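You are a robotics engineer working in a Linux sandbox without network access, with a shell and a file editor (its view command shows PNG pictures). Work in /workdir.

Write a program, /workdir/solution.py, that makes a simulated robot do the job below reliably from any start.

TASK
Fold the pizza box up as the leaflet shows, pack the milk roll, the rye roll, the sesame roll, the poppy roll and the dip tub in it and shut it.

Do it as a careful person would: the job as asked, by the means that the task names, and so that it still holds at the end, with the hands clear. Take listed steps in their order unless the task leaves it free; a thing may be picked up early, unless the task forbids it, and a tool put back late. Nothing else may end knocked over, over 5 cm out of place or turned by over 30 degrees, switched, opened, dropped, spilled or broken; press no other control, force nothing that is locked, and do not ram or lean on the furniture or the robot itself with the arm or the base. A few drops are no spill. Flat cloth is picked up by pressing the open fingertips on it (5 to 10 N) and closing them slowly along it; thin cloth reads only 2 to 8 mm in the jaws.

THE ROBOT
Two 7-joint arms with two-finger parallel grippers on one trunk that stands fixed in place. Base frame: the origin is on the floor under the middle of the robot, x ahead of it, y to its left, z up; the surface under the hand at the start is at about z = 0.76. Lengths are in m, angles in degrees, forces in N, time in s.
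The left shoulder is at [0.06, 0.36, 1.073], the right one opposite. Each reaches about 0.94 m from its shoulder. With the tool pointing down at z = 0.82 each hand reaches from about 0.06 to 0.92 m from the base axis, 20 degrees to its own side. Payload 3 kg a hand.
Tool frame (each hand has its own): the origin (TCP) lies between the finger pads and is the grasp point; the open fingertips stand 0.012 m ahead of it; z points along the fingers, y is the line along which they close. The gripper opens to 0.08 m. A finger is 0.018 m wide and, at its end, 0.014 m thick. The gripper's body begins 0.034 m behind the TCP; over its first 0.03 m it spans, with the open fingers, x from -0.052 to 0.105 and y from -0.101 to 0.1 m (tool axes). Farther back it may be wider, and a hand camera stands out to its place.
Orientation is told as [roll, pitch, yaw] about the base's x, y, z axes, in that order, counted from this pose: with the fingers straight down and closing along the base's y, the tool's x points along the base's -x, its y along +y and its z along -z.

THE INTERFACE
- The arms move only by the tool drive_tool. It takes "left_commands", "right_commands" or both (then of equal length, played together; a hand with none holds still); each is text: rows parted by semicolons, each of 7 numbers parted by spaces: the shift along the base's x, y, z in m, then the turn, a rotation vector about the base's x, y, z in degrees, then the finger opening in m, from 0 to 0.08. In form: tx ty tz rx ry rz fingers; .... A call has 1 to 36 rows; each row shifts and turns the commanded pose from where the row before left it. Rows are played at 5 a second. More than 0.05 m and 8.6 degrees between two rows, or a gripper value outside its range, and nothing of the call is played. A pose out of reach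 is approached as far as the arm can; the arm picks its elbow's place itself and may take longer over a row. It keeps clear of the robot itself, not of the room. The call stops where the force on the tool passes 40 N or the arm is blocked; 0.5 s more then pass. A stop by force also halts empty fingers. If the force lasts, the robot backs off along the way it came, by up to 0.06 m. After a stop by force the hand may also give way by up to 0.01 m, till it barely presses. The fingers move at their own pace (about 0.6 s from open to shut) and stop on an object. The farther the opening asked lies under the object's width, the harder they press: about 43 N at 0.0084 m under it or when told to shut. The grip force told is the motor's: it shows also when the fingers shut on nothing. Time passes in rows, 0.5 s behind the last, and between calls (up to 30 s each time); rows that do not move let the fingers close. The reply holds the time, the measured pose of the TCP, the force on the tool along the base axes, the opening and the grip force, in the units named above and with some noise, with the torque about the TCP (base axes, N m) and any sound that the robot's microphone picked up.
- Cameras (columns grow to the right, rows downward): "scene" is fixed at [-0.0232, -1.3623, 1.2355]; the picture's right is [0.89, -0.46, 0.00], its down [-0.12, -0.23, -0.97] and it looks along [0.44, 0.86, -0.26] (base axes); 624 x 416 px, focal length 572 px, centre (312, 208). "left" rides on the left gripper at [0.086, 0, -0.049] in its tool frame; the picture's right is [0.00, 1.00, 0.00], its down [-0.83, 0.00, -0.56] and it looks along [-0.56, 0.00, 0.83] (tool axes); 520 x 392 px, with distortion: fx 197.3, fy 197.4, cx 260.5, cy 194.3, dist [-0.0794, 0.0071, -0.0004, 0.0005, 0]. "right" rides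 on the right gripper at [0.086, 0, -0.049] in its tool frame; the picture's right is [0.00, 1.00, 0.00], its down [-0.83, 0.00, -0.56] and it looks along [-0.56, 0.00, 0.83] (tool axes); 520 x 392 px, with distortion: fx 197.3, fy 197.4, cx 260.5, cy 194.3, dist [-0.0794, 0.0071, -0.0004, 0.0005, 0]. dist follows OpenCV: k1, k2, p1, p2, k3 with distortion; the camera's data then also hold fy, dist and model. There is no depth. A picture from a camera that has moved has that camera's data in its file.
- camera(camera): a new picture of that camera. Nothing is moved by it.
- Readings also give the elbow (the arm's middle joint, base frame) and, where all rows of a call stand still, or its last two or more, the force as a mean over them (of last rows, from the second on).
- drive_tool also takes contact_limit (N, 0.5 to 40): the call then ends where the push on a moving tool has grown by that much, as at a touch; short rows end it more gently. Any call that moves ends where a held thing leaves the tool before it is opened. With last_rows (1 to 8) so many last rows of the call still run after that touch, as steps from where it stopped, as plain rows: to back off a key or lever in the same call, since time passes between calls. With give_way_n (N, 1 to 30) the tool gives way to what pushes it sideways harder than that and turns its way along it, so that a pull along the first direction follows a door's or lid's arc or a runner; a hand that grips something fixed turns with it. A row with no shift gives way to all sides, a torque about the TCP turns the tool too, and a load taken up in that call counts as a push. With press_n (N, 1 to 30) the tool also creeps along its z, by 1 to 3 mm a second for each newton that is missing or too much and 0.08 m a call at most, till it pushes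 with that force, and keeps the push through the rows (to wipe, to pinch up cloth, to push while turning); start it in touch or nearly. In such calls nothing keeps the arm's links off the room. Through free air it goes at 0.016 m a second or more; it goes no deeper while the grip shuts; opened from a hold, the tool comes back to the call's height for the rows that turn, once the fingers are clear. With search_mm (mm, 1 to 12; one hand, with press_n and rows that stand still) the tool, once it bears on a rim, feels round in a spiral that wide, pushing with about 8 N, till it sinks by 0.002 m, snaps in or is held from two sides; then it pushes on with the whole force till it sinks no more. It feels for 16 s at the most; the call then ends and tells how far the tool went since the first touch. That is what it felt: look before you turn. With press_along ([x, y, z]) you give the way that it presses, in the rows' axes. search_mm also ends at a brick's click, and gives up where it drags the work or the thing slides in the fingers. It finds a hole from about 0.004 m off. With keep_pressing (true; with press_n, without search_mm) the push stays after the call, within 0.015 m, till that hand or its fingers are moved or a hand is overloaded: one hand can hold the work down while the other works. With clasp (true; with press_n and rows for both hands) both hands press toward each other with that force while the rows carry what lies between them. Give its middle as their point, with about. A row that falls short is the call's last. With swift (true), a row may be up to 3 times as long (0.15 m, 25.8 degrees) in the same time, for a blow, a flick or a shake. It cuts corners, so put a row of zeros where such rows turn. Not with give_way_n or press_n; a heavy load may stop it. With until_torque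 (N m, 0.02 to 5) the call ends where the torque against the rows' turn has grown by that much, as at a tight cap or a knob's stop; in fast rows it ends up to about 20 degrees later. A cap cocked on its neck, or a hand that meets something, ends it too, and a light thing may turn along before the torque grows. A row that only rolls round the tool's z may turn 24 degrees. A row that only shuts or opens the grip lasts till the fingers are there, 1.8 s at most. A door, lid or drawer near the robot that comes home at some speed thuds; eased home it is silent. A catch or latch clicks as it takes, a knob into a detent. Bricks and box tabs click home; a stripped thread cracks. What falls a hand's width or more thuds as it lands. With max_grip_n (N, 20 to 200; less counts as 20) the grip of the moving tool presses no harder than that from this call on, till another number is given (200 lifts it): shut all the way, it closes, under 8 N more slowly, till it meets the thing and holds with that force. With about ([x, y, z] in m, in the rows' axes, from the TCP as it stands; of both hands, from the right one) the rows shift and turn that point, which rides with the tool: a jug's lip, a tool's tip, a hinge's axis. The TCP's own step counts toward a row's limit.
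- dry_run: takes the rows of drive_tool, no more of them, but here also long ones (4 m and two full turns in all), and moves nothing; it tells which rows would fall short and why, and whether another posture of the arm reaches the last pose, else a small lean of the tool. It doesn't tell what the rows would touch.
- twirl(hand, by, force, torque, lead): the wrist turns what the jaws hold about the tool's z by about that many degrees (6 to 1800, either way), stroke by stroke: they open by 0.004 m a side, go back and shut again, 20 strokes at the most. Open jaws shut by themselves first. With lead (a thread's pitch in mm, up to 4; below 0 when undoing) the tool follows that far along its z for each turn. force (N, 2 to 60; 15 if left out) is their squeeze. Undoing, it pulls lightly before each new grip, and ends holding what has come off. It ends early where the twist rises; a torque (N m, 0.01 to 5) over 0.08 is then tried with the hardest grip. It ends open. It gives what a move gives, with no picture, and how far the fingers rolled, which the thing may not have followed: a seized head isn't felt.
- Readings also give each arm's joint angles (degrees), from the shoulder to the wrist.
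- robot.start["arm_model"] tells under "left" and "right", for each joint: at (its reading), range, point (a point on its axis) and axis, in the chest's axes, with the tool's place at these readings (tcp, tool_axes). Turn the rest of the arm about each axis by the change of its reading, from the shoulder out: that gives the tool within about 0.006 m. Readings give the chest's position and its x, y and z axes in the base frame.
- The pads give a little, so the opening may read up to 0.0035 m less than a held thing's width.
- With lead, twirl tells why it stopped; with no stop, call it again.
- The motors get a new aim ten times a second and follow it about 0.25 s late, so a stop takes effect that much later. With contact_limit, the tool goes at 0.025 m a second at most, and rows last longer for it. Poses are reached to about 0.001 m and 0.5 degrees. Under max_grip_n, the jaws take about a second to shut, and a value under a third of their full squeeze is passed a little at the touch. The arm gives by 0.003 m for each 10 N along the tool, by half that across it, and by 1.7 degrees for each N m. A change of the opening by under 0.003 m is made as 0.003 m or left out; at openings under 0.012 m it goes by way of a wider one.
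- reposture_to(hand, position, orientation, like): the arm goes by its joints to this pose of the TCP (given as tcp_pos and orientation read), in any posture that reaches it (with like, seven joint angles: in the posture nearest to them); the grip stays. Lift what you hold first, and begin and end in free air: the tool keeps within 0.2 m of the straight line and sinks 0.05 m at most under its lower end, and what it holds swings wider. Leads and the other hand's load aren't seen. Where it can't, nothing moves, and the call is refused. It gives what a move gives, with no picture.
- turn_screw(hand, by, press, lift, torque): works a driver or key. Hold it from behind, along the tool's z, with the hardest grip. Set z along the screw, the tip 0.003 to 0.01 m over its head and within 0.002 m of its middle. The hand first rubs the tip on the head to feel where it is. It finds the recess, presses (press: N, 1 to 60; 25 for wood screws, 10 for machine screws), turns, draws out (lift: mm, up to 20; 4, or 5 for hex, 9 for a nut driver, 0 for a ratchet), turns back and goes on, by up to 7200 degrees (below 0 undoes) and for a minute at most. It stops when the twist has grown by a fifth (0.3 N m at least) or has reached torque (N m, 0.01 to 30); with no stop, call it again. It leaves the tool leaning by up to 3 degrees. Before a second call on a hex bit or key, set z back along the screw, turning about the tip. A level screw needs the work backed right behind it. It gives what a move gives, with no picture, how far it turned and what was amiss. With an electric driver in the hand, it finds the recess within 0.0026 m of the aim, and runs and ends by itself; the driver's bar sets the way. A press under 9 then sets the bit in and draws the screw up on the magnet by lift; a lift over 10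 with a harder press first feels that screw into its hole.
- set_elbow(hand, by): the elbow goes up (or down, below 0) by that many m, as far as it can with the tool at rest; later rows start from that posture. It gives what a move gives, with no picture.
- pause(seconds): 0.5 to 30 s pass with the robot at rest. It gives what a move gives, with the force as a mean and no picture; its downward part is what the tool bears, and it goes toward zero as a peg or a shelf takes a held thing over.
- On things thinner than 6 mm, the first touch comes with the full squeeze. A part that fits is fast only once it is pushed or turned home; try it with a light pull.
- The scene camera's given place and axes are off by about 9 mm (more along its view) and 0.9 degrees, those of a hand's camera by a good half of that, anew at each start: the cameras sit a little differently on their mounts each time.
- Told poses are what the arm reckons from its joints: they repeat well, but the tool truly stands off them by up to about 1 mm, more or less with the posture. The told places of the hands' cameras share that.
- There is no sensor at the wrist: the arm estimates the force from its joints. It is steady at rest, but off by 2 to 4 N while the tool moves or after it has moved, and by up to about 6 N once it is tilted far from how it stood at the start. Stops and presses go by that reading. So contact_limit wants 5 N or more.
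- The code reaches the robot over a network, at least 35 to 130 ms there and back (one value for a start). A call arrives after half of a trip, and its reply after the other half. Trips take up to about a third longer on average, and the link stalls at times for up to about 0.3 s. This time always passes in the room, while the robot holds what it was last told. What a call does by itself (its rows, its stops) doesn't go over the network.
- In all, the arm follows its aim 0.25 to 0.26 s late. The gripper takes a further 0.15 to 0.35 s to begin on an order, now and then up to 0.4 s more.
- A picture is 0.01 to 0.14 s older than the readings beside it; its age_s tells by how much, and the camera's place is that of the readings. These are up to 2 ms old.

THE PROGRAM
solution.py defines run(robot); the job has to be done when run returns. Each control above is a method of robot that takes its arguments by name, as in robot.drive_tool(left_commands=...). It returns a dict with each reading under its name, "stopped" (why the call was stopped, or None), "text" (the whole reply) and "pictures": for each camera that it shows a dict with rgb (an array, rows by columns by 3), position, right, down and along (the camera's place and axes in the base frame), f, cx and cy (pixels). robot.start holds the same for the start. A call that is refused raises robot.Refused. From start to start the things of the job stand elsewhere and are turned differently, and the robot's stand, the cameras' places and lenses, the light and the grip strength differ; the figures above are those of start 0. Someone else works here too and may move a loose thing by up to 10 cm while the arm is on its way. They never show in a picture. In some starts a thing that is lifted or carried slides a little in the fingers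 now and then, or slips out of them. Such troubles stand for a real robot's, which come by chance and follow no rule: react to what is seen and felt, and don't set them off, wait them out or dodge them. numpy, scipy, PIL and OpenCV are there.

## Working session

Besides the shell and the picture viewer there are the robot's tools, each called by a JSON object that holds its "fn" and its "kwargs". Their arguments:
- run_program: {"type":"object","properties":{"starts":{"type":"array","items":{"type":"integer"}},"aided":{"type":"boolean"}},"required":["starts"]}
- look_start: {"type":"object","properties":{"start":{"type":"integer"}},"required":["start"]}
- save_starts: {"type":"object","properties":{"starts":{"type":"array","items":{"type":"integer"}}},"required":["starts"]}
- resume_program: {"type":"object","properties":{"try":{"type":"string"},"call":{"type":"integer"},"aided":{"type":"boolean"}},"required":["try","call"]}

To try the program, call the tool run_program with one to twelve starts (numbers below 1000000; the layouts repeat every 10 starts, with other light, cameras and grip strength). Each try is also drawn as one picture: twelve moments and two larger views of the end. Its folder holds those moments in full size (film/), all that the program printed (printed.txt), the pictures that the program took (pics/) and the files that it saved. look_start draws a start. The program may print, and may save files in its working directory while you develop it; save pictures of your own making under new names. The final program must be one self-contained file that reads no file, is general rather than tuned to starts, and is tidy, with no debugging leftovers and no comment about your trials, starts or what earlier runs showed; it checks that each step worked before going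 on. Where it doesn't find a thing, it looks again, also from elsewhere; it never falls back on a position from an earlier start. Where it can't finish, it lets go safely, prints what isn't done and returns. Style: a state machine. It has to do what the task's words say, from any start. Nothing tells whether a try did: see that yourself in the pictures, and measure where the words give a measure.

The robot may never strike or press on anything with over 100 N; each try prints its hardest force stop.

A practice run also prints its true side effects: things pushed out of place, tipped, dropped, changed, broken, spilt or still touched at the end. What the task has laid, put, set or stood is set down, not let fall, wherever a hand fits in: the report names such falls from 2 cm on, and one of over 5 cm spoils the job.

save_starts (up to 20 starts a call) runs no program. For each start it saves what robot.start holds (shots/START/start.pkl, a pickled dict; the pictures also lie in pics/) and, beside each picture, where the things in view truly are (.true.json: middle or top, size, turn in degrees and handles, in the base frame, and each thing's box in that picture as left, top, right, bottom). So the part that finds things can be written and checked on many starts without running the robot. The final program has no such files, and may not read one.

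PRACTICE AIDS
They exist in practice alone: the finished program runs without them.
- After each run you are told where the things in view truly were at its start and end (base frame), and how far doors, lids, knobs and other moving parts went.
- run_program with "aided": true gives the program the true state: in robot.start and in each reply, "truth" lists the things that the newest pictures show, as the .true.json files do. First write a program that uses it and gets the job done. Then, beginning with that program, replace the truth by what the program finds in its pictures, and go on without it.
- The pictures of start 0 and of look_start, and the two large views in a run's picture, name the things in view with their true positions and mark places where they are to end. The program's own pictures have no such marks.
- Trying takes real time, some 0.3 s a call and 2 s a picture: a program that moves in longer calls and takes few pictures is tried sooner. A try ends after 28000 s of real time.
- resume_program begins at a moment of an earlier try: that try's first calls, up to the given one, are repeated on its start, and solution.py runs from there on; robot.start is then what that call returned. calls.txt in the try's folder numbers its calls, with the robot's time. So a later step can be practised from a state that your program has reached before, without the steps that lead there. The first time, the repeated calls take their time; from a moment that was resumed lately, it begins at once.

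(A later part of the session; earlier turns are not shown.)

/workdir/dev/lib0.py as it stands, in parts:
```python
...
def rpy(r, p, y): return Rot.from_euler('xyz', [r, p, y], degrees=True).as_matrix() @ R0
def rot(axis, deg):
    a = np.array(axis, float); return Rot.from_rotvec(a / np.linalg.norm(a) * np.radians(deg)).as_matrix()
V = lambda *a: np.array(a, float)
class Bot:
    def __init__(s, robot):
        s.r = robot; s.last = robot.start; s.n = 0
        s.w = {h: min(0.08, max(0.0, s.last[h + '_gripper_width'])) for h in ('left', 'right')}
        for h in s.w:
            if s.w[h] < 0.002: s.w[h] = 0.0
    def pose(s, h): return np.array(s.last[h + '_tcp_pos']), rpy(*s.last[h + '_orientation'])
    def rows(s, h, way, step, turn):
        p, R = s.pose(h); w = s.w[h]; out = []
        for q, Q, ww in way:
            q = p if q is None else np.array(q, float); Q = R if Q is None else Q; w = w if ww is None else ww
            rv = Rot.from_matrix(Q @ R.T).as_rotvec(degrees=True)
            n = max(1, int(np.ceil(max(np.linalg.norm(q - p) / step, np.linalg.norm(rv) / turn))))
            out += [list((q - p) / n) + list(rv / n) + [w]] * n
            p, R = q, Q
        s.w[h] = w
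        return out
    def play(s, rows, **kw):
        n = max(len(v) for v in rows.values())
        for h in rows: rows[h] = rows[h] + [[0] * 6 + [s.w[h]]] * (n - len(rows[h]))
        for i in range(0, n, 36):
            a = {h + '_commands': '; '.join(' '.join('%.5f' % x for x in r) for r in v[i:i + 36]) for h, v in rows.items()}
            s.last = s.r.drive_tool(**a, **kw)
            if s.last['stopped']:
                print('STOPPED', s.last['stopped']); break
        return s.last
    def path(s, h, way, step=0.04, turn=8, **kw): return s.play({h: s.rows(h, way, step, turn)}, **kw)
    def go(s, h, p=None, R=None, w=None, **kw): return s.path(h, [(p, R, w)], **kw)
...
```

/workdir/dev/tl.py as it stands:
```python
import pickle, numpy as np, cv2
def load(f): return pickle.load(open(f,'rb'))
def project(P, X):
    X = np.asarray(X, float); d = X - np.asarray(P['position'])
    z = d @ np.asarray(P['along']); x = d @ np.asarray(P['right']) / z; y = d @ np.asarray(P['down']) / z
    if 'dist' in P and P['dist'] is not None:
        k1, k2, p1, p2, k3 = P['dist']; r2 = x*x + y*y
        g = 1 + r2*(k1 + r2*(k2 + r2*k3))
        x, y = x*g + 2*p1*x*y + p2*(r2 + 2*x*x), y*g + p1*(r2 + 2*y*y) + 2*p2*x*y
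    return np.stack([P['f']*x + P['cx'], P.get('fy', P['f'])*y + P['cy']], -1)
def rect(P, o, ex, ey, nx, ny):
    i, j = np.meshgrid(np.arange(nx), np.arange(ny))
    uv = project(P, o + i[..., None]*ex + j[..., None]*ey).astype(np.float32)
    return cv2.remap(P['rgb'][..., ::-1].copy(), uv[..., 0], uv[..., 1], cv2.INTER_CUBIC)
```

View /workdir/tmp/b.png

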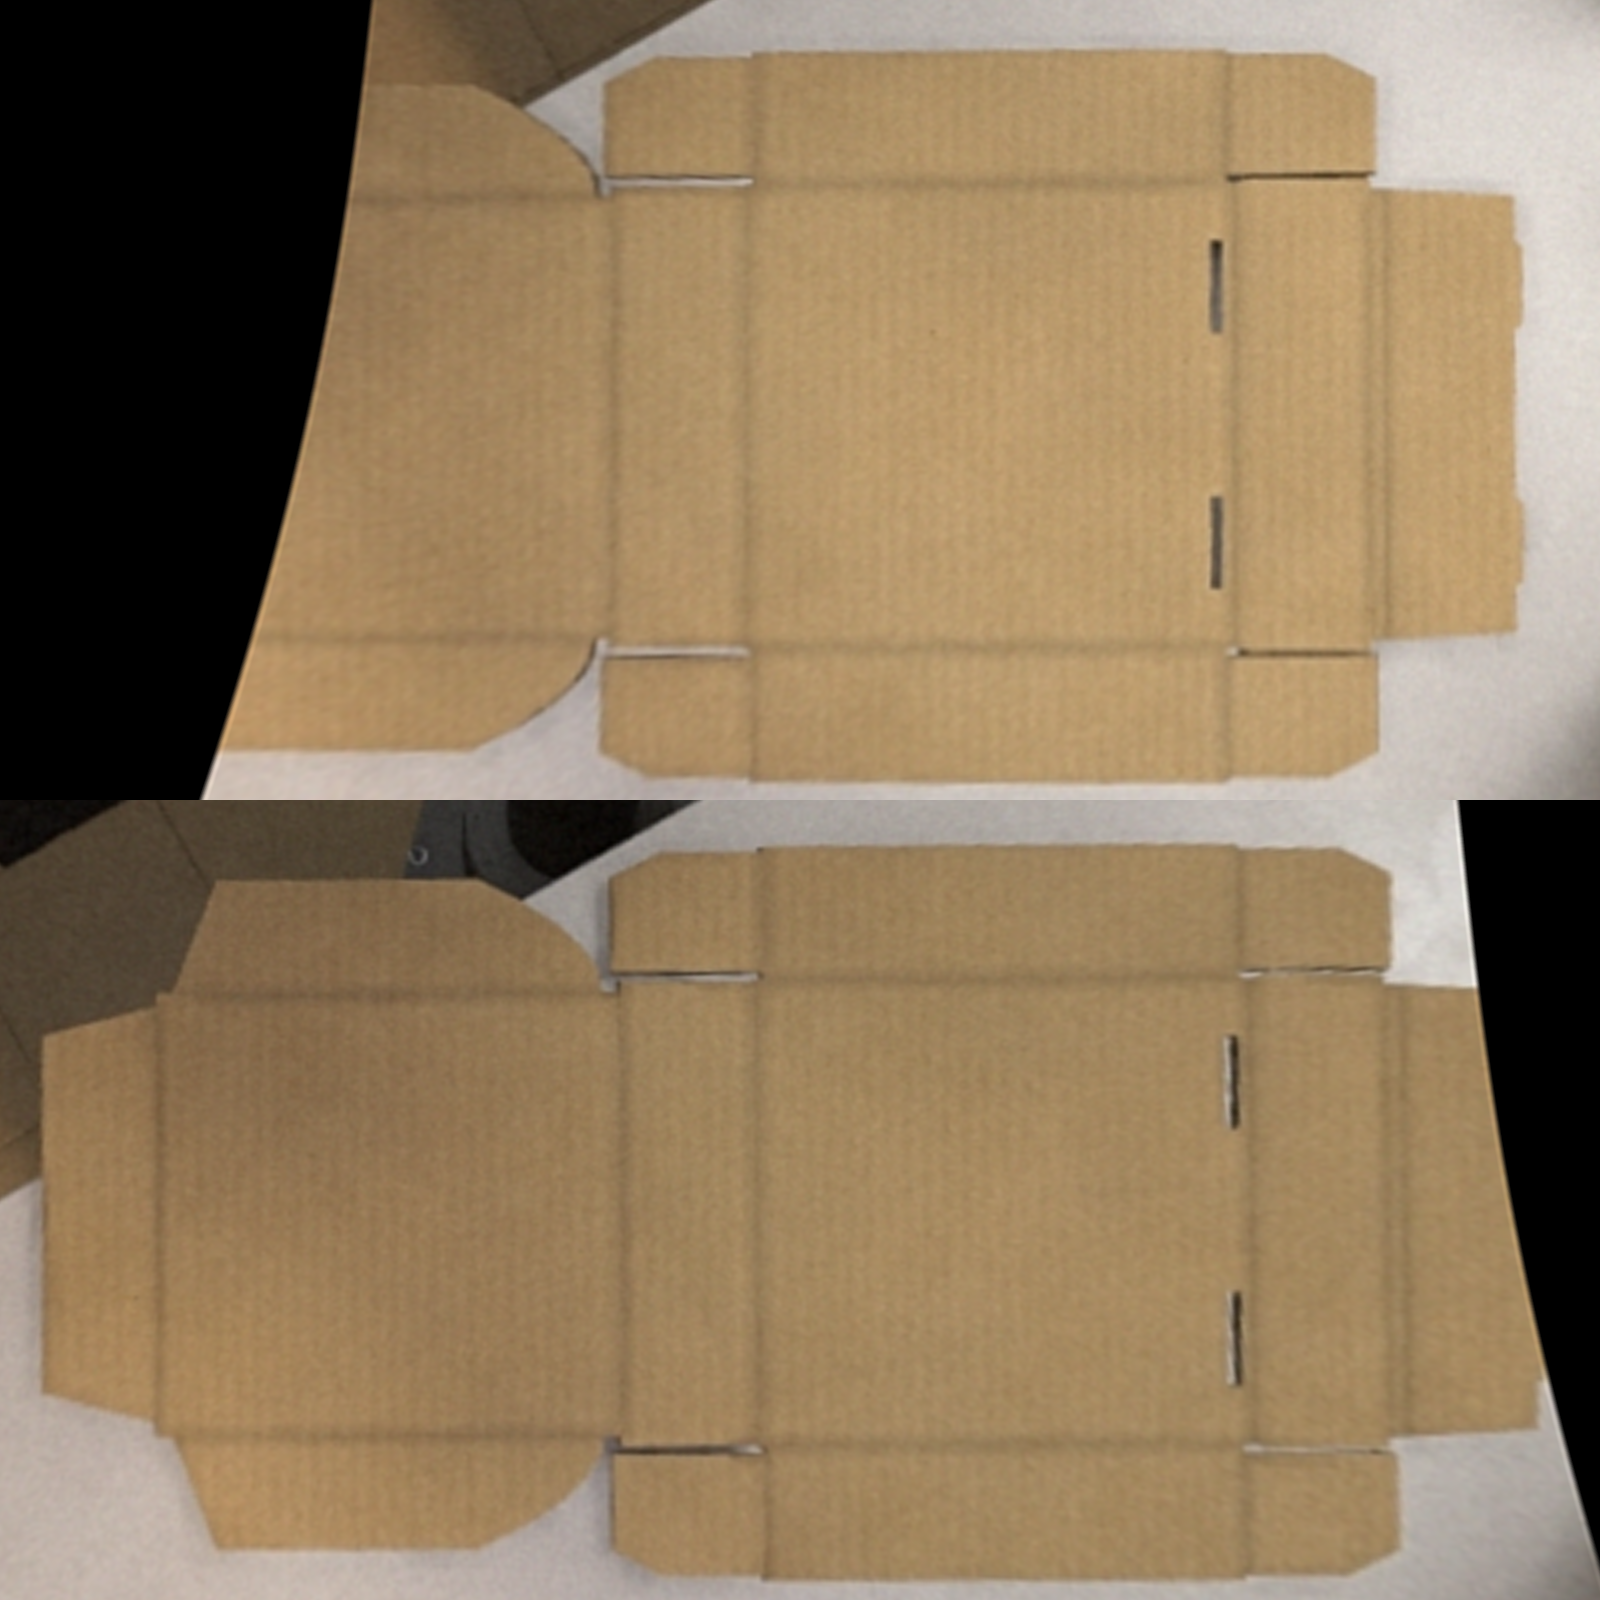

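```bash
cd /workdir; python3 -c "
import sys; sys.path.insert(0,'dev')
from tl import *
out=[]
for i in (0,1,2,4):
    P,r=load(f'runs/004_start6/hand{i}.pkl')
    s=0.0004
    c=np.array([0.5,-0.25,1.0])
    im=rect(P,c+np.array([0.16,0,0.22]),np.array([-s,0,0]),np.array([0,0,-s]),800,620)
    for k in range(0,800,50): cv2.line(im,(k,0),(k,619),(0,255,0) if k==400 else (90,90,0),1)
    for k in range(0,620,50): cv2.line(im,(0,k),(799,k),(0,255,0) if k==550 else (90,90,0),1)
    out.append(im)
print(r.keys())
cv2.imwrite('tmp/b.png',np.vstack([np.hstack(out[:2]),np.hstack(out[2:])]))
" && echo ok
```

```text
dict_keys(['stopped', 'text', 'taken'])
ok
```

View /workdir/tmp/b.png

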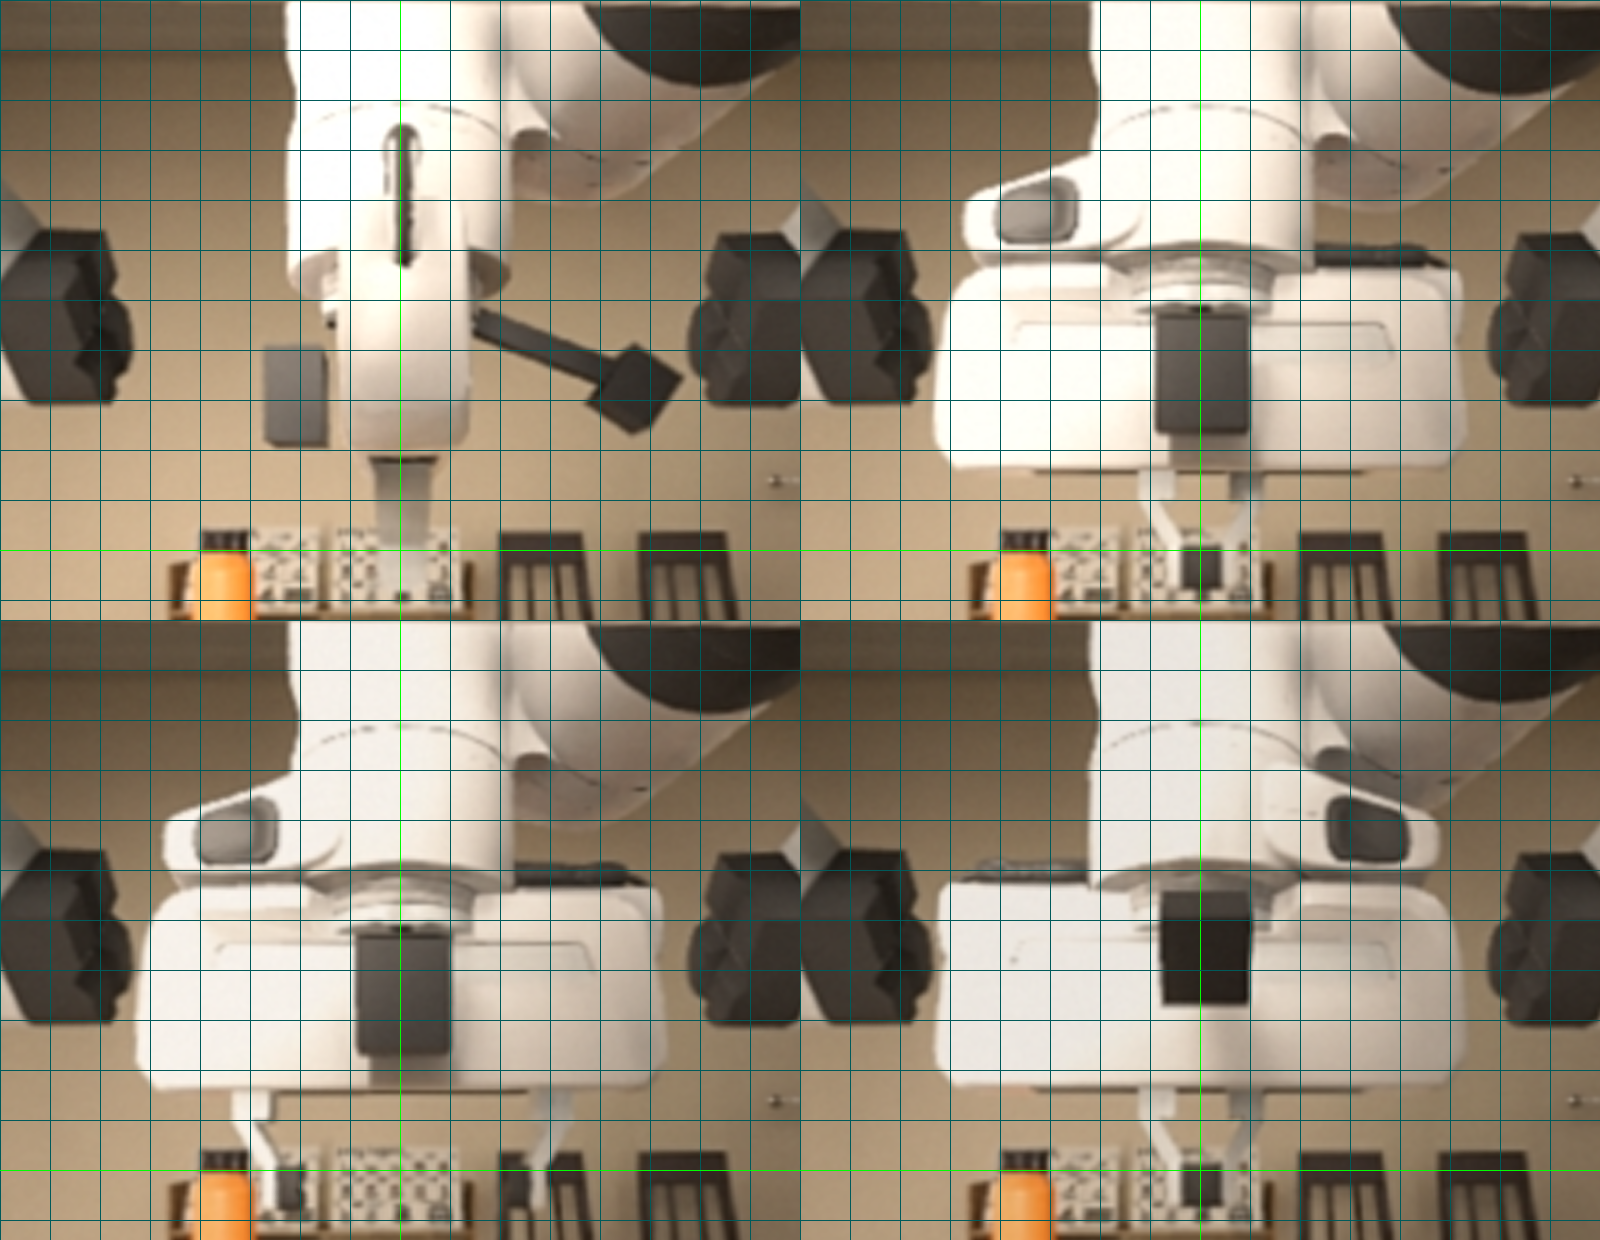

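```bash
cd /workdir/dev && cat >> lib0.py <<'EOF'

L, R_ = 'left', 'right'
class Frame:
    def __init__(s, x, y, th, z=0.76): s.o = V(x, y, z); s.th = th; s.M = rot((0, 0, 1), th)
    def p(s, *a): return s.o + s.M @ np.array(a[0] if len(a) == 1 else a, float)
    def R(s, yaw, lx=0, ly=0):
        """hand at yaw, its top leaning lx degrees toward +x and ly toward +y"""
        return s.M @ rot((1, 0, 0), -ly) @ rot((0, 1, 0), lx) @ rpy(0, 0, yaw)
    def inv(s, p): return s.M.T @ (np.array(p) - s.o)
def tip(p, R, off=(0, 0, 0.012)): return np.array(p) - R @ np.array(off, float)
def truth(r): return {t['name'].replace('pizza box ', ''): t for t in r.get('truth', [])}
def true_frame(T):
    t = T['pizza box']; th = (t['yaw'] % 360) - 180
    return Frame(t['centre'][0], t['centre'][1], th)
def report(b, tag, cams=('scene',)):
    T = {}
    for c in cams: T.update(truth(b.r.camera(camera=c)))
    box = T.get('pizza box', {})
    print(tag, box.get('centre'), box.get('yaw'), box.get('tilt'), {k: t['now'] for k, t in T.items() if 'now' in t and abs(t['now']) > 0.4})
    return T
def st(b, F, h, tag=''):
    p, R = b.pose(h)
    print('  ', tag, h, 'tip', np.round(1000 * F.inv(p + R[:, 2] * 0.012), 1), 'F', np.round(F.M.T @ np.array(b.last[h + '_contact_force']), 1), 'w', b.last[h + '_gripper_width'], 't', b.last['time_s'], [l for l in b.last['text'].split('\n') if 'ound' in l or 'hear' in l])
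EOF
cat > e3.py <<'EOF'

def run(robot):
    b = Bot(robot)
    F = Frame(0.604, -0.255, 1.9)
    RL = F.R(-180); RR = F.R(0)
    b.play({L: b.rows(L, [(F.p(0.06, 0.25, 0.33), F.R(-90), 0.06), (F.p(0.06, 0, 0.15), RL, None), (tip(F.p(0.06, 0, 0.012), RL), RL, None)], 0.04, 8),
            R_: b.rows(R_, [(F.p(-0.165, 0, 0.2), RR, 0.0), (tip(F.p(-0.165, 0, 0.01), RR), RR, 0.0)], 0.04, 8)})
    st(b, F, L); st(b, F, R_)
    b.go(L, tip(F.p(0.06, 0, -0.005), RL), contact_limit=6, step=0.001); st(b, F, L, 'touch')
    r = b.play({L: [[0] * 6 + [b.w[L]]] * 6}, press_n=15, keep_pressing=True); st(b, F, L, 'press'); print(r['text'][:300])
    b.go(R_, tip(F.p(-0.165, 0, -0.006), RR), contact_limit=6, step=0.001); st(b, F, R_, 'touch')
    b.go(R_, tip(F.p(-0.165, 0, 0.0005), RR), RR); st(b, F, R_, 'up')
    b.go(R_, tip(F.p(-0.148, 0, 0.0005), RR), RR, contact_limit=6, step=0.001); st(b, F, R_, 'edge'); st(b, F, L)
    report(b, 'edge', ('right',))
    x0 = F.inv(b.pose(R_)[0])[0]
    rad = -0.0915 - (x0 + 0.009)
    print('rad', rad)
    def arc(a, r=rad): return tip(F.p(-0.0915 - r * np.cos(np.radians(a)) - 0.009, 0, 0.0005 + r * np.sin(np.radians(a))), RR)
    b.path(R_, [(arc(a), RR, None) for a in range(3, 16, 3)]); st(b, F, R_, '15')
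    report(b, '15', ('right',))
    b.path(R_, [(arc(a), RR, None) for a in range(18, 46, 3)]); st(b, F, R_, '45')
    report(b, '45', ('right',))
    b.go(R_, arc(35, 0.075)); report(b, 'released', ('right',))
EOF
cat lib0.py e3.py > ../solution.py
```

```text
(no output)
```

{"fn": "run_program", "kwargs": {"starts": [0], "aided": true}}

```text
start 0: the program ran to its end; ended at 69 s after 19 calls; force stops 0; side effects: none; picture: runs/005_start0/film.png
truly, at the start (base frame, m): pizza box middle [0.604, -0.255, 0.761], turned -178.0 degrees; milk roll middle [0.475, 0.112, 0.782], turned -80.0 degrees; pizza box inside top [0.604, -0.256, 0.763], turned -178.0 degrees; rye roll middle [0.489, 0.03, 0.781], turned -55.0 degrees; sesame roll middle [0.56, 0.127, 0.781], turned -30.0 degrees; poppy roll middle [0.574, 0.044, 0.781], turned -5.0 degrees; dip tub middle [0.669, 0.04, 0.773], turned -88.0 degrees; pizza box back wall middle [0.608, -0.378, 0.761], turned to -0.0 degrees (shut 90.0, open 0.0); pizza box right side middle [0.486, -0.258, 0.761], turned to 0.0 degrees (shut 90.0, open 0.0); pizza box right back ear middle [0.49, -0.381, 0.761], turned to 0.0 degrees (shut 90.0, open 0.0); pizza box left side middle [0.722, -0.251, 0.761], turned to 0.0 degrees (shut 90.0, open 0.0); pizza box left back ear middle [0.726, -0.373, 0.761], turned to 0.0 degrees (shut 90.0, open 0.0); pizza box front wall middle [0.6, -0.131, 0.761], turned to -0.0 degrees (shut 90.0, open 0.0); pizza box lid middle [0.612, -0.496, 0.761], turned to 0.0 degrees (shut 90.0, open 0.0); pizza box right front ear middle [0.482, -0.136, 0.761], turned to -0.0 degrees (shut 90.0, open 0.0); pizza box right lid wing middle [0.504, -0.503, 0.761], turned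 to 0.0 degrees (shut 90.0, open 0.0)
truly, at the end (base frame, m): pizza box middle [0.604, -0.255, 0.761], turned -178.0 degrees; milk roll middle [0.475, 0.112, 0.782], turned -80.0 degrees; pizza box inside top [0.604, -0.256, 0.763], turned -178.0 degrees; rye roll middle [0.489, 0.03, 0.781], turned -55.0 degrees; sesame roll middle [0.56, 0.127, 0.781], turned -30.0 degrees; poppy roll middle [0.574, 0.044, 0.781], turned -5.0 degrees; dip tub middle [0.669, 0.04, 0.773], turned -88.0 degrees; pizza box right side middle [0.486, -0.258, 0.761], turned to 0.0 degrees (shut 90.0, open 0.0); pizza box front wall middle [0.6, -0.131, 0.761], turned to -0.0 degrees (shut 90.0, open 0.0); pizza box left side middle [0.722, -0.251, 0.761], turned to 0.0 degrees (shut 90.0, open 0.0); pizza box wall top middle [0.599, -0.101, 0.761], turned to -0.0 degrees (shut 90.0, open 0.0); pizza box left front ear middle [0.718, -0.128, 0.761], turned to -0.0 degrees (shut 90.0, open 0.0); pizza box right back ear middle [0.49, -0.381, 0.761], turned to 0.0 degrees (shut 90.0, open 0.0); pizza box right front ear middle [0.482, -0.136, 0.761], turned to -0.0 degrees (shut 90.0, open 0.0); pizza box inner wall middle [0.598, -0.072, 0.761], turned to -0.0 degrees (shut 90.0, open 0.0); pizza box back wall middle [0.608, -0.378, 0.761], turned to -0.0 degrees (shut 90.0, open 0.0)
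truly, parts that move: pizza box back wall turns from 90 (shut) to 0 (open) degrees: -0 at the start, -0 to -0 on the way, -0 at the end; pizza box right side turns from 90 (shut) to 0 (open) degrees: 0 at the start, 0 to 0 on the way, 0 at the end; pizza box right back ear turns from 90 (shut) to 0 (open) degrees: 0 at the start, 0 to 0 on the way, 0 at the end; pizza box left side turns from 90 (shut) to 0 (open) degrees: 0 at the start, 0 to 0 on the way, 0 at the end; pizza box left back ear turns from 90 (shut) to 0 (open) degrees: 0 at the start, 0 to 0 on the way, 0 at the end; pizza box front wall turns from 90 (shut) to 0 (open) degrees: -0 at the start, -0 to -0 on the way, -0 at the end; pizza box lid turns from 90 (shut) to 0 (open) degrees: 0 at the start, 0 to 0 on the way, 0 at the end; pizza box right front ear turns from 90 (shut) to 0 (open) degrees: -0 at the start, -0 to -0 on the way, -0 at the end
    left tip [ 59.9  85.6 197.1] F [ 0.7 -0.1 -1. ] w 0.0598 t 5.1 []
    right tip [-1.656e+02 -1.000e-01  9.900e+00] F [-0.3 -0.4  0.9] w 0.0 t 5.1 []
   touch left tip [31.8 37.8 24.6] F [1.4 0.6 0.7] w 0.0598 t 57.4 []
   press left tip [31.8 37.9 19.6] F [ 0.4  0.1 -1.4] w 0.0598 t 58.1 []
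time_s: 58.1
left_tcp_pos: [0.6341, -0.2157, 0.7916]
left_orientation: [2.7, 0.8, -147.7]
left_contact_force: [0.4, 0.1, -1.4]
left_still pressing with: 15
left_ft_torque: [-0.11, 0.05, -0.16]
left_gripper_width: 0.0598
left_finger_force: 0.0
left_joint angles: [43.1, 81.1, 6.8, 28.0, -7.4, 68.3, -1
STOPPED stopped in row 15 (right hand): the force on the tool changed by as much as was asked (hand on the other arm); the commanded pose now lies on the row's line, as far along as the tool got
   touch right tip [-165.4   -0.     0.4] F [-0.1 -0.3  1.7] w 0.0 t 61.6 []
   up right tip [-1.65e+02  1.00e-01  5.00e-01] F [ 0.8 -0.1  0. ] w 0.0 t 62.4 []
   edge right tip [-1.649e+02  1.000e-01  5.000e-01] F [ 0.9 -0.1  0. ] w 0.0 t 66.3 []
    left tip [31.2 38.8 12.5] F [ 2.2 -0.1 -0.7] w 0.0598 t 66.3 []
edge [0.604, -0.255, 0.761] -178.0 0 {}
rad 0.06438843355049964
   15 right tip [-1.648e+02 -1.000e-01  7.100e+00] F [ 0.4 -1.6  0.3] w 0.0 t 67.6 []
15 [0.604, -0.255, 0.761] -178.0 0 {}
   45 right tip [-1.647e+02  1.000e-01  7.200e+00] F [ 0.5 -1.6  0.2] w 0.0 t 68.4 []
45 [0.604, -0.255, 0.761] -178.0 0 {}
released [0.604, -0.255, 0.761] -178.0 0 {}
```

View /workdir/runs/005_start0/film/11_69s.png

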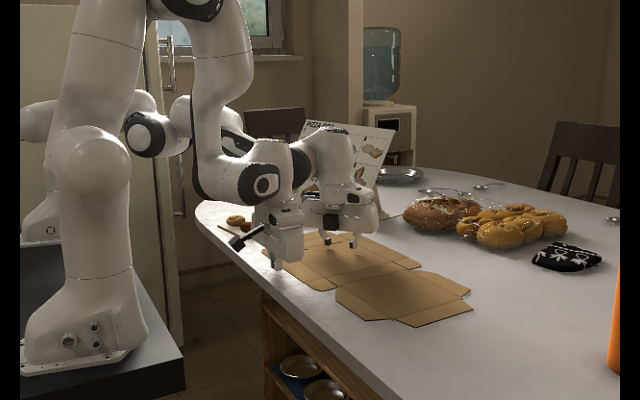

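```bash
cd /workdir; ls runs/005_start0/film; cat runs/005_start0/calls.txt; python3 -c "
import pickle
for i in range(20):
    d=pickle.load(open(f'shots/{i}/start.pkl','rb'))
    import numpy as np
    out=[]
    for h in ('left','right'):
        P=d['pictures'][h]
        out.append((np.round(np.diag([-1,1,-1])@(P['position']-np.array(d[h+'_tcp_pos'])),3).tolist(), round(float(np.degrees(np.arcsin(P['along'][0]))),1),P['f'],P['dist'][0]))
    print(i,out[1], out[0][:2], d['arm_model']['left']['point'][0],d['arm_model']['right']['point'][0])
"
```

```text
00_0s.png
01_5s.png
02_13s.png
03_21s.png
04_29s.png
05_37s.png
06_37s.png
07_45s.png
08_55s.png
09_62s.png
10_68s.png
11_69s.png
1 5.1 s drive_tool
2 13.0 s drive_tool
3 21.0 s drive_tool
4 28.7 s drive_tool
5 37.2 s drive_tool
6 45.3 s drive_tool
7 55.3 s drive_tool
8 57.4 s drive_tool
9 58.1 s drive_tool
10 61.6 s drive_tool
11 62.4 s drive_tool
12 66.3 s drive_tool
13 66.4 s camera
14 67.6 s drive_tool
15 67.6 s camera
16 68.4 s drive_tool
17 68.4 s camera
18 69.2 s drive_tool
19 69.2 s camera
0 ([0.086, -0.001, -0.049], 34.3, 197.3, np.float64(-0.0794)) ([0.086, 0.001, -0.049], 34.3) [0.06, 0.36, 0.0] [0.06, -0.36, 0.0]
1 ([0.087, -0.0, -0.049], 34.3, 197.3, np.float64(-0.0794)) ([0.085, 0.0, -0.049], 34.2) [0.06, 0.36, 0.0] [0.06, -0.36, 0.0]
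2 ([0.086, -0.001, -0.049], 34.2, 197.3, np.float64(-0.0794)) ([0.086, 0.001, -0.048], 34.2) [0.06, 0.36, 0.0] [0.06, -0.36, 0.0]
3 ([0.085, 0.001, -0.049], 34.2, 197.3, np.float64(-0.0794)) ([0.087, -0.001, -0.049], 34.2) [0.06, 0.36, 0.0] [0.06, -0.36, 0.0]
4 ([0.086, 0.0, -0.049], 34.2, 197.3, np.float64(-0.0794)) ([0.086, -0.001, -0.049], 34.2) [0.06, 0.36, 0.0] [0.06, -0.36, 0.0]
5 ([0.086, 0.0, -0.049], 34.2, 197.3, np.float64(-0.0794)) ([0.086, -0.001, -0.049], 34.2) [0.06, 0.36, 0.0] [0.06, -0.36, 0.0]
6 ([0.085, 0.0, -0.049], 34.2, 197.3, np.float64(-0.0794)) ([0.087, -0.0, -0.048], 34.2) [0.06, 0.36, 0.0] [0.06, -0.36, 0.0]
7 ([0.087, -0.001, -0.049], 34.2, 197.3, np.float64(-0.0794)) ([0.086, 0.001, -0.048], 34.3) [0.06, 0.36, 0.0] [0.06, -0.36, 0.0]
8 ([0.085, -0.0, -0.049], 34.1, 197.3, np.float64(-0.0794)) ([0.087, -0.0, -0.048], 34.1) [0.06, 0.36, 0.0] [0.06, -0.36, 0.0]
9 ([0.086, -0.001, -0.049], 34.2, 197.3, np.float64(-0.0794)) ([0.086, 0.001, -0.049], 34.2) [0.06, 0.36, 0.0] [0.06, -0.36, 0.0]
10 ([0.087, -0.0, -0.049], 34.2, 197.3, np.float64(-0.0794)) ([0.085, -0.0, -0.049], 34.4) [0.06, 0.36, 0.0] [0.06, -0.36, 0.0]
11 ([0.086, 0.0, -0.049], 34.1, 197.3, np.float64(-0.0794)) ([0.086, -0.0, -0.049], 34.3) [0.06, 0.36, 0.0] [0.06, -0.36, 0.0]
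12 ([0.086, -0.001, -0.049], 34.3, 197.3, np.float64(-0.0794)) ([0.086, 0.0, -0.049], 34.2) [0.06, 0.36, 0.0] [0.06, -0.36, 0.0]
13 ([0.086, 0.001, -0.049], 34.2, 197.3, np.float64(-0.0794)) ([0.086, -0.001, -0.048], 34.3) [0.06, 0.36, 0.0] [0.06, -0.36, 0.0]
14 ([0.085, 0.001, -0.049], 34.1, 197.3, np.float64(-0.0794)) ([0.087, -0.0, -0.049], 34.2) [0.06, 0.36, 0.0] [0.06, -0.36, 0.0]
15 ([0.087, -0.001, -0.049], 34.3, 197.3, np.float64(-0.0794)) ([0.086, 0.0, -0.048], 34.2) [0.06, 0.36, 0.0] [0.06, -0.36, 0.0]
16 ([0.086, 0.001, -0.049], 34.2, 197.3, np.float64(-0.0794)) ([0.086, -0.001, -0.049], 34.2) [0.06, 0.36, 0.0] [0.06, -0.36, 0.0]
17 ([0.087, -0.0, -0.049], 34.2, 197.3, np.float64(-0.0794)) ([0.086, -0.0, -0.049], 34.2) [0.06, 0.36, 0.0] [0.06, -0.36, 0.0]
18 ([0.086, -0.0, -0.049], 34.2, 197.3, np.float64(-0.0794)) ([0.086, 0.001, -0.049], 34.2) [0.06, 0.36, 0.0] [0.06, -0.36, 0.0]
19 ([0.087, 0.001, -0.049], 34.2, 197.3, np.float64(-0.0794)) ([0.085, -0.001, -0.049], 34.2) [0.06, 0.36, 0.0] [0.06, -0.36, 0.0]
```

```bash
cd /workdir/dev && cat > e3.py <<'EOF'

def run(robot):
    b = Bot(robot)
    F = Frame(0.586, -0.151, 9.3)
    RL = F.R(0); RR = F.R(0); Y = -0.08
    b.play({L: b.rows(L, [(F.p(0.03, 0.085, 0.15), RL, 0.08), (tip(F.p(0.03, 0.085, 0.012), RL), RL, None)], 0.04, 8),
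            R_: b.rows(R_, [(F.p(-0.165, Y, 0.2), RR, 0.0), (tip(F.p(-0.165, Y, 0.01), RR), RR, 0.0)], 0.04, 8)})
    st(b, F, L); st(b, F, R_)
    b.go(L, tip(F.p(0.03, 0.085, -0.005), RL), contact_limit=6, step=0.001); st(b, F, L, 'touch')
    r = b.play({L: [[0] * 6 + [b.w[L]]] * 6}, press_n=20, keep_pressing=True); st(b, F, L, 'press')
    b.go(R_, tip(F.p(-0.165, Y, -0.006), RR), contact_limit=6, step=0.001); st(b, F, R_, 'touch')
    b.go(R_, tip(F.p(-0.165, Y, 0.0008), RR), RR); st(b, F, R_, 'up')
    for x in (-0.156, -0.154, -0.152, -0.150):
        b.go(R_, tip(F.p(x, Y, 0.0008), RR), RR); st(b, F, R_, 'edge'); st(b, F, L)
    report(b, 'edge', ('right',))
    x0 = F.inv(b.pose(R_)[0])[0]
    rad = -0.0915 - (x0 + 0.009)
    print('rad', rad)
    def arc(a, r=rad): return tip(F.p(-0.0915 - r * np.cos(np.radians(a)) - 0.009, Y, 0.0008 + r * np.sin(np.radians(a))), RR)
    b.path(R_, [(arc(a), RR, None) for a in range(3, 16, 3)]); st(b, F, R_, '15')
    report(b, '15', ('right',))
    b.path(R_, [(arc(a), RR, None) for a in range(18, 46, 3)]); st(b, F, R_, '45')
    report(b, '45', ('right',))
    b.go(R_, arc(25, 0.075)); report(b, 'released', ('right',))
EOF
cat lib0.py e3.py > ../solution.py
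```

```text
(no output)
```

{"fn": "run_program", "kwargs": {"starts": [7], "aided": true}}

```text
start 7: the program ran to its end; ended at 21 s after 16 calls; force stops 1, the hardest at 40 N; side effects: roll box is still touched; roll box front is still touched; picture: runs/006_start7/film.png
truly, at the start (base frame, m): pizza box middle [0.586, -0.151, 0.761], turned -171.0 degrees; milk roll middle [0.487, 0.222, 0.782], turned -90.0 degrees; pizza box inside top [0.586, -0.153, 0.763], turned -171.0 degrees; rye roll middle [0.487, 0.138, 0.781], turned -65.0 degrees; sesame roll middle [0.573, 0.222, 0.781], turned -40.0 degrees; poppy roll middle [0.573, 0.138, 0.781], turned -15.0 degrees; dip tub middle [0.667, 0.129, 0.773], turned -85.0 degrees; pizza box right side middle [0.47, -0.171, 0.761], turned to 0.0 degrees (shut 90.0, open 0.0); pizza box right back ear middle [0.49, -0.291, 0.761], turned to 0.0 degrees (shut 90.0, open 0.0); pizza box back wall middle [0.606, -0.273, 0.761], turned to -0.0 degrees (shut 90.0, open 0.0); bread board middle [0.53, 0.18, 0.764], turned -90.0 degrees; pizza box right front ear middle [0.45, -0.05, 0.761], turned to -0.0 degrees (shut 90.0, open 0.0); pizza box front wall middle [0.566, -0.03, 0.761], turned to -0.0 degrees (shut 90.0, open 0.0); pizza box left side middle [0.703, -0.132, 0.761], turned to 0.0 degrees (shut 90.0, open 0.0); pizza box wall top middle [0.561, 0.0, 0.761], turned to -0.0 degrees (shut 90.0, open 0.0); pizza box left back ear middle [0.723, -0.253, 0.761], turned to 0.0 degrees (shut 90.0, open 0.0)
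truly, at the end (base frame, m): pizza box middle [0.59, -0.153, 0.761], turned -171.0 degrees; milk roll middle [0.487, 0.222, 0.782], turned -90.0 degrees; pizza box inside top [0.59, -0.154, 0.763], turned -171.0 degrees; rye roll middle [0.487, 0.138, 0.781], turned -65.0 degrees; sesame roll middle [0.573, 0.222, 0.781], turned -40.0 degrees; poppy roll middle [0.573, 0.138, 0.781], turned -15.0 degrees; dip tub middle [0.667, 0.129, 0.773], turned -85.0 degrees; pizza box front wall middle [0.57, -0.031, 0.761], turned to -0.0 degrees (shut 90.0, open 0.0); pizza box wall top middle [0.565, -0.002, 0.762], turned to 0.1 degrees (shut 90.0, open 0.0); pizza box right back ear middle [0.494, -0.293, 0.762], turned to 0.0 degrees (shut 90.0, open 0.0); pizza box left front ear middle [0.687, -0.013, 0.762], turned to 0.0 degrees (shut 90.0, open 0.0); pizza box inner wall middle [0.56, 0.027, 0.762], turned to -0.0 degrees (shut 90.0, open 0.0); pizza box right side middle [0.474, -0.172, 0.762], turned to 0.2 degrees (shut 90.0, open 0.0); pizza box left side middle [0.707, -0.133, 0.762], turned to 0.0 degrees (shut 90.0, open 0.0); pizza box right front ear middle [0.454, -0.051, 0.762], turned to 0.0 degrees (shut 90.0, open 0.0); pizza box back wall middle [0.61, -0.274, 0.762], turned to 0.0 degrees (shut 90.0, open 0.0)
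truly, parts that move: pizza box right side turns from 90 (shut) to 0 (open) degrees: 0 at the start, 0 to 0.2 on the way, 0.2 at the end; pizza box right back ear turns from 90 (shut) to 0 (open) degrees: 0 at the start, 0 to 0 on the way, 0 at the end; pizza box back wall turns from 90 (shut) to 0 (open) degrees: -0 at the start, -0 to -0 on the way, 0 at the end; pizza box right front ear turns from 90 (shut) to 0 (open) degrees: -0 at the start, -0 to -0 on the way, 0 at the end; pizza box front wall turns from 90 (shut) to 0 (open) degrees: -0 at the start, -0 to -0 on the way, -0 at the end; pizza box left side turns from 90 (shut) to 0 (open) degrees: 0 at the start, 0 to 0 on the way, 0 at the end; pizza box wall top turns from 90 (shut) to 0 (open) degrees: -0 at the start, -0 to 0.1 on the way, 0.1 at the end; pizza box left back ear turns from 90 (shut) to 0 (open) degrees: 0 at the start, 0 to 0 on the way, 0 at the end
    left tip [30.1 85.5 11.8] F [-0.1 -0.6  0.5] w 0.0799 t 3.5 []
    right tip [-165.2  -79.8   10.5] F [-0.1 -0.4 -1. ] w 0.0 t 3.5 []
STOPPED stopped in row 13 (left hand): the force on the tool changed by as much as was asked; the commanded pose now lies on the row's line, as far along as the tool got
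   touch left tip [30.  85.1  3.5] F [-0.8  0.6  0.7] w 0.0799 t 6.7 []
   press left tip [30.8 84.3  3.4] F [-6.1  4.6 19.1] w 0.0799 t 8.5 []
STOPPED stopped in row 12 (right hand): the force on the tool passed its limit at 40 N (the readings are from after the stop); the commanded pose is now the measured one
   touch right tip [-164.7  -80.3    1.8] F [0.5 1.3 0.2] w 0.003 t 11.5 []
   up right tip [-165.1  -80.     0.4] F [ 0.3 -0.1  4.2] w 0.0 t 12.8 []
   edge right tip [-157.2  -80.5    0.2] F [-5.4  0.5  4.7] w 0.0 t 13.6 []
    left tip [30.7 84.3  3.7] F [-0.9 -0.1  0.9] w 0.0799 t 13.6 []
   edge right tip [-153.   -79.3    0.3] F [-3.2  0.1  0. ] w 0.0 t 14.3 []
    left tip [30.8 84.2  3.6] F [-0.8  0.   0.9] w 0.0799 t 14.3 []
   edge right tip [-152.1  -79.8    0.2] F [-2.4 -0.5  1. ] w 0.0 t 15.1 []
    left tip [30.9 84.2  3.6] F [-0.7 -0.1  0.9] w 0.0799 t 15.1 []
   edge right tip [-150.5  -81.     1.4] F [-3.2 -0.2 -0.3] w 0.0 t 15.9 []
    left tip [30.9 84.3  3.7] F [-0.6 -0.   0.9] w 0.0799 t 15.9 []
edge [0.589, -0.153, 0.761] -170.0 0 {}
rad 0.04997554254256223
   15 right tip [-148.6  -79.5   13.3] F [-1.3 -0.3 -1.6] w 0.0 t 17.6 []
15 [0.589, -0.153, 0.761] -171.0 0 {}
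   45 right tip [-135.5  -80.    36.8] F [-1.4 -0.8 -2.1] w 0.0 t 20.3 []
45 [0.59, -0.153, 0.761] -171.0 0 {}
released [0.59, -0.153, 0.761] -171.0 0 {}
```

```bash
cd /workdir/dev && python3 - <<'EOF'
s=open('lib0.py').read()
s=s.replace("""        for h in s.w:
            if s.w[h] < 0.002: s.w[h] = 0.0
""","""        for h in s.w:
            if s.w[h] < 0.002: s.w[h] = 0.0
        s.cmd = {h: s.pose(h) for h in s.w}
""")
s=s.replace("p, R = s.pose(h); w = s.w[h]; out = []","p, R = s.cmd[h]; w = s.w[h]; out = []")
s=s.replace("        s.w[h] = w\n","        s.w[h] = w; s.cmd[h] = (p, R)\n")
s=s.replace("print('STOPPED', s.last['stopped']); break","print('STOPPED', s.last['stopped'][:110])\n                for h in rows: s.cmd[h] = s.pose(h)\n                break")
open('lib0.py','w').write(s)
s=open('e3.py').read()
s=s.replace("""    b.go(R_, tip(F.p(-0.165, Y, -0.006), RR), contact_limit=6, step=0.001); st(b, F, R_, 'touch')\n""","")
s=s.replace("(-0.156, -0.154, -0.152, -0.150)","(-0.156, -0.154, -0.152, -0.150, -0.149)")
s=s.replace("x0 = F.inv(b.pose(R_)[0])[0]","x0 = -0.149")
open('e3.py','w').write(s)
EOF
cat lib0.py e3.py > ../solution.py
```

```text
(no output)
```

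{"fn": "run_program", "kwargs": {"starts": [7], "aided": true}}

```text
start 7: the program ran to its end; ended at 18 s after 16 calls; force stops 0; side effects: roll box is still touched; roll box front is still touched; picture: runs/007_start7/film.png
truly, at the start (base frame, m): pizza box middle [0.586, -0.151, 0.761], turned -171.0 degrees; milk roll middle [0.487, 0.222, 0.782], turned -90.0 degrees; pizza box inside top [0.586, -0.153, 0.763], turned -171.0 degrees; rye roll middle [0.487, 0.138, 0.781], turned -65.0 degrees; sesame roll middle [0.573, 0.222, 0.781], turned -40.0 degrees; poppy roll middle [0.573, 0.138, 0.781], turned -15.0 degrees; dip tub middle [0.667, 0.129, 0.773], turned -85.0 degrees; pizza box right side middle [0.47, -0.171, 0.761], turned to 0.0 degrees (shut 90.0, open 0.0); pizza box right back ear middle [0.49, -0.291, 0.761], turned to 0.0 degrees (shut 90.0, open 0.0); pizza box back wall middle [0.606, -0.273, 0.761], turned to -0.0 degrees (shut 90.0, open 0.0); bread board middle [0.53, 0.18, 0.764], turned -90.0 degrees; pizza box right front ear middle [0.45, -0.05, 0.761], turned to -0.0 degrees (shut 90.0, open 0.0); pizza box front wall middle [0.566, -0.03, 0.761], turned to -0.0 degrees (shut 90.0, open 0.0); pizza box left side middle [0.703, -0.132, 0.761], turned to 0.0 degrees (shut 90.0, open 0.0); pizza box wall top middle [0.561, 0.0, 0.761], turned to -0.0 degrees (shut 90.0, open 0.0); pizza box left back ear middle [0.723, -0.253, 0.761], turned to 0.0 degrees (shut 90.0, open 0.0)
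truly, at the end (base frame, m): pizza box middle [0.588, -0.152, 0.761], turned -170.0 degrees; milk roll middle [0.487, 0.222, 0.782], turned -90.0 degrees; pizza box inside top [0.588, -0.154, 0.763], turned -170.0 degrees; rye roll middle [0.487, 0.138, 0.781], turned -65.0 degrees; sesame roll middle [0.573, 0.222, 0.781], turned -40.0 degrees; poppy roll middle [0.573, 0.138, 0.781], turned -15.0 degrees; dip tub middle [0.667, 0.129, 0.773], turned -85.0 degrees; pizza box front wall middle [0.568, -0.031, 0.761], turned to -0.0 degrees (shut 90.0, open 0.0); pizza box wall top middle [0.563, -0.001, 0.761], turned to 0.1 degrees (shut 90.0, open 0.0); pizza box right back ear middle [0.492, -0.293, 0.762], turned to 0.0 degrees (shut 90.0, open 0.0); pizza box left front ear middle [0.684, -0.012, 0.761], turned to 0.0 degrees (shut 90.0, open 0.0); pizza box inner wall middle [0.558, 0.028, 0.762], turned to 0.0 degrees (shut 90.0, open 0.0); pizza box right side middle [0.472, -0.172, 0.762], turned to 0.9 degrees (shut 90.0, open 0.0); pizza box left side middle [0.705, -0.133, 0.761], turned to 0.0 degrees (shut 90.0, open 0.0); pizza box right front ear middle [0.451, -0.051, 0.762], turned to 0.0 degrees (shut 90.0, open 0.0); pizza box back wall middle [0.609, -0.274, 0.761], turned to 0.0 degrees (shut 90.0, open 0.0)
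truly, parts that move: pizza box right side turns from 90 (shut) to 0 (open) degrees: 0 at the start, 0 to 0.9 on the way, 0.9 at the end; pizza box right back ear turns from 90 (shut) to 0 (open) degrees: 0 at the start, 0 to 0 on the way, 0 at the end; pizza box back wall turns from 90 (shut) to 0 (open) degrees: -0 at the start, -0 to -0 on the way, 0 at the end; pizza box right front ear turns from 90 (shut) to 0 (open) degrees: -0 at the start, -0 to -0 on the way, 0 at the end; pizza box front wall turns from 90 (shut) to 0 (open) degrees: -0 at the start, -0 to -0 on the way, -0 at the end; pizza box left side turns from 90 (shut) to 0 (open) degrees: 0 at the start, 0 to 0 on the way, 0 at the end; pizza box wall top turns from 90 (shut) to 0 (open) degrees: -0 at the start, -0 to 0.1 on the way, 0.1 at the end; pizza box left back ear turns from 90 (shut) to 0 (open) degrees: 0 at the start, 0 to 0 on the way, 0 at the end
    left tip [30.8 85.2 12.5] F [-0.6 -0.3  0.3] w 0.0799 t 3.4 []
    right tip [-165.6  -80.1    9.9] F [-0.5  0.1 -0.7] w 0.0 t 3.4 []
STOPPED stopped in row 13 (left hand): the force on the tool changed by as much as was asked; the commanded pose now l
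   touch left tip [30.2 85.7  3.6] F [-0.7 -1.2  2.4] w 0.0799 t 6.5 []
   press left tip [31.1 84.7  3.4] F [-4.2  3.8 18.6] w 0.0799 t 8.3 []
   up right tip [-165.6  -80.     0.7] F [-1.8  0.1  1.4] w 0.0 t 9.1 []
   edge right tip [-157.2  -80.     1.1] F [-2.   0.2 -0.2] w 0.0 t 9.8 []
    left tip [31.2 84.7  3.4] F [-5.   4.7 20.9] w 0.0799 t 9.8 []
   edge right tip [-154.9  -80.1    1.2] F [-2.4  0.4  0.2] w 0.0 t 10.6 []
    left tip [31.2 84.7  3.4] F [-4.5  4.4 20.5] w 0.0799 t 10.6 []
   edge right tip [-152.9  -80.2    0.2] F [-2.2  1.2  0.1] w 0.0 t 11.4 []
    left tip [31.2 84.6  3.4] F [-5.   4.7 20.8] w 0.0799 t 11.4 []
   edge right tip [-151.7  -80.8    0.6] F [-4.6 -0.2  0.1] w 0.0 t 12.2 []
    left tip [31.4 84.4  3.4] F [-3.9  3.7 20.2] w 0.0799 t 12.2 []
   edge right tip [-151.1  -81.2    0.6] F [-5.5 -0.1  0.2] w 0.0 t 13.0 []
    left tip [31.7 84.3  3.1] F [-3.1  3.  19.9] w 0.0799 t 13.0 []
edge [0.588, -0.152, 0.761] -170.0 0 {}
rad 0.04849999999999999
   15 right tip [-148.1  -80.9   13.1] F [-0.5  0.8 -1.9] w 0.0 t 14.7 []
15 [0.588, -0.152, 0.761] -170.0 0 {'right side': 0.9}
   45 right tip [-135.5  -80.3   34.7] F [-1.9  0.7 -2.5] w 0.0 t 17.4 []
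45 [0.588, -0.152, 0.761] -170.0 0 {'right side': 0.9}
released [0.588, -0.152, 0.761] -170.0 0 {'right side': 0.9}
```

```bash
cd /workdir/dev && cat > e3.py <<'EOF'

def run(robot):
    b = Bot(robot)
    F = Frame(0.586, -0.151, 9.3)
    RL = F.R(0); RR = F.R(90, lx=-2.5); Y = -0.08
    sg = np.sign(F.M[:, 0] @ RR[:, 1])
    PAD = (0, -0.04 * sg, 0.012)
    b.play({L: b.rows(L, [(F.p(0.03, 0.085, 0.15), RL, 0.08), (tip(F.p(0.03, 0.085, 0.012), RL), RL, None)], 0.04, 8),
            R_: b.rows(R_, [(F.p(-0.11, Y, 0.2), RR, 0.08), (tip(F.p(-0.152, Y, 0.01), RR, PAD), RR, None)], 0.04, 8)})
    st(b, F, L); st(b, F, R_)
    b.go(L, tip(F.p(0.03, 0.085, -0.005), RL), contact_limit=6, step=0.001); st(b, F, L, 'touch')
    r = b.play({L: [[0] * 6 + [b.w[L]]] * 6}, press_n=28, keep_pressing=True); st(b, F, L, 'press')
    b.go(R_, tip(F.p(-0.152, Y, 0.0005), RR, PAD), RR, step=0.004); st(b, F, R_, 'down')
    for x in (-0.146, -0.144, -0.142, -0.140):
        b.go(R_, tip(F.p(x, Y, 0.0005), RR, PAD), RR); st(b, F, R_, 'edge')
    report(b, 'edge', ('right',))
    rad = 0.140 - 0.0915
    def arc(a, r=rad): return tip(F.p(-0.0915 - r * np.cos(np.radians(a)), Y, 0.0005 + r * np.sin(np.radians(a))), RR, PAD)
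    b.path(R_, [(arc(a), RR, None) for a in range(3, 16, 3)]); st(b, F, R_, '15')
    report(b, '15', ('right',))
    b.path(R_, [(arc(a), RR, None) for a in range(18, 46, 3)]); st(b, F, R_, '45')
    report(b, '45', ('right',))
    b.go(R_, arc(25, 0.075)); report(b, 'released', ('right',))
EOF
cat lib0.py e3.py > ../solution.py
```

```text
(no output)
```

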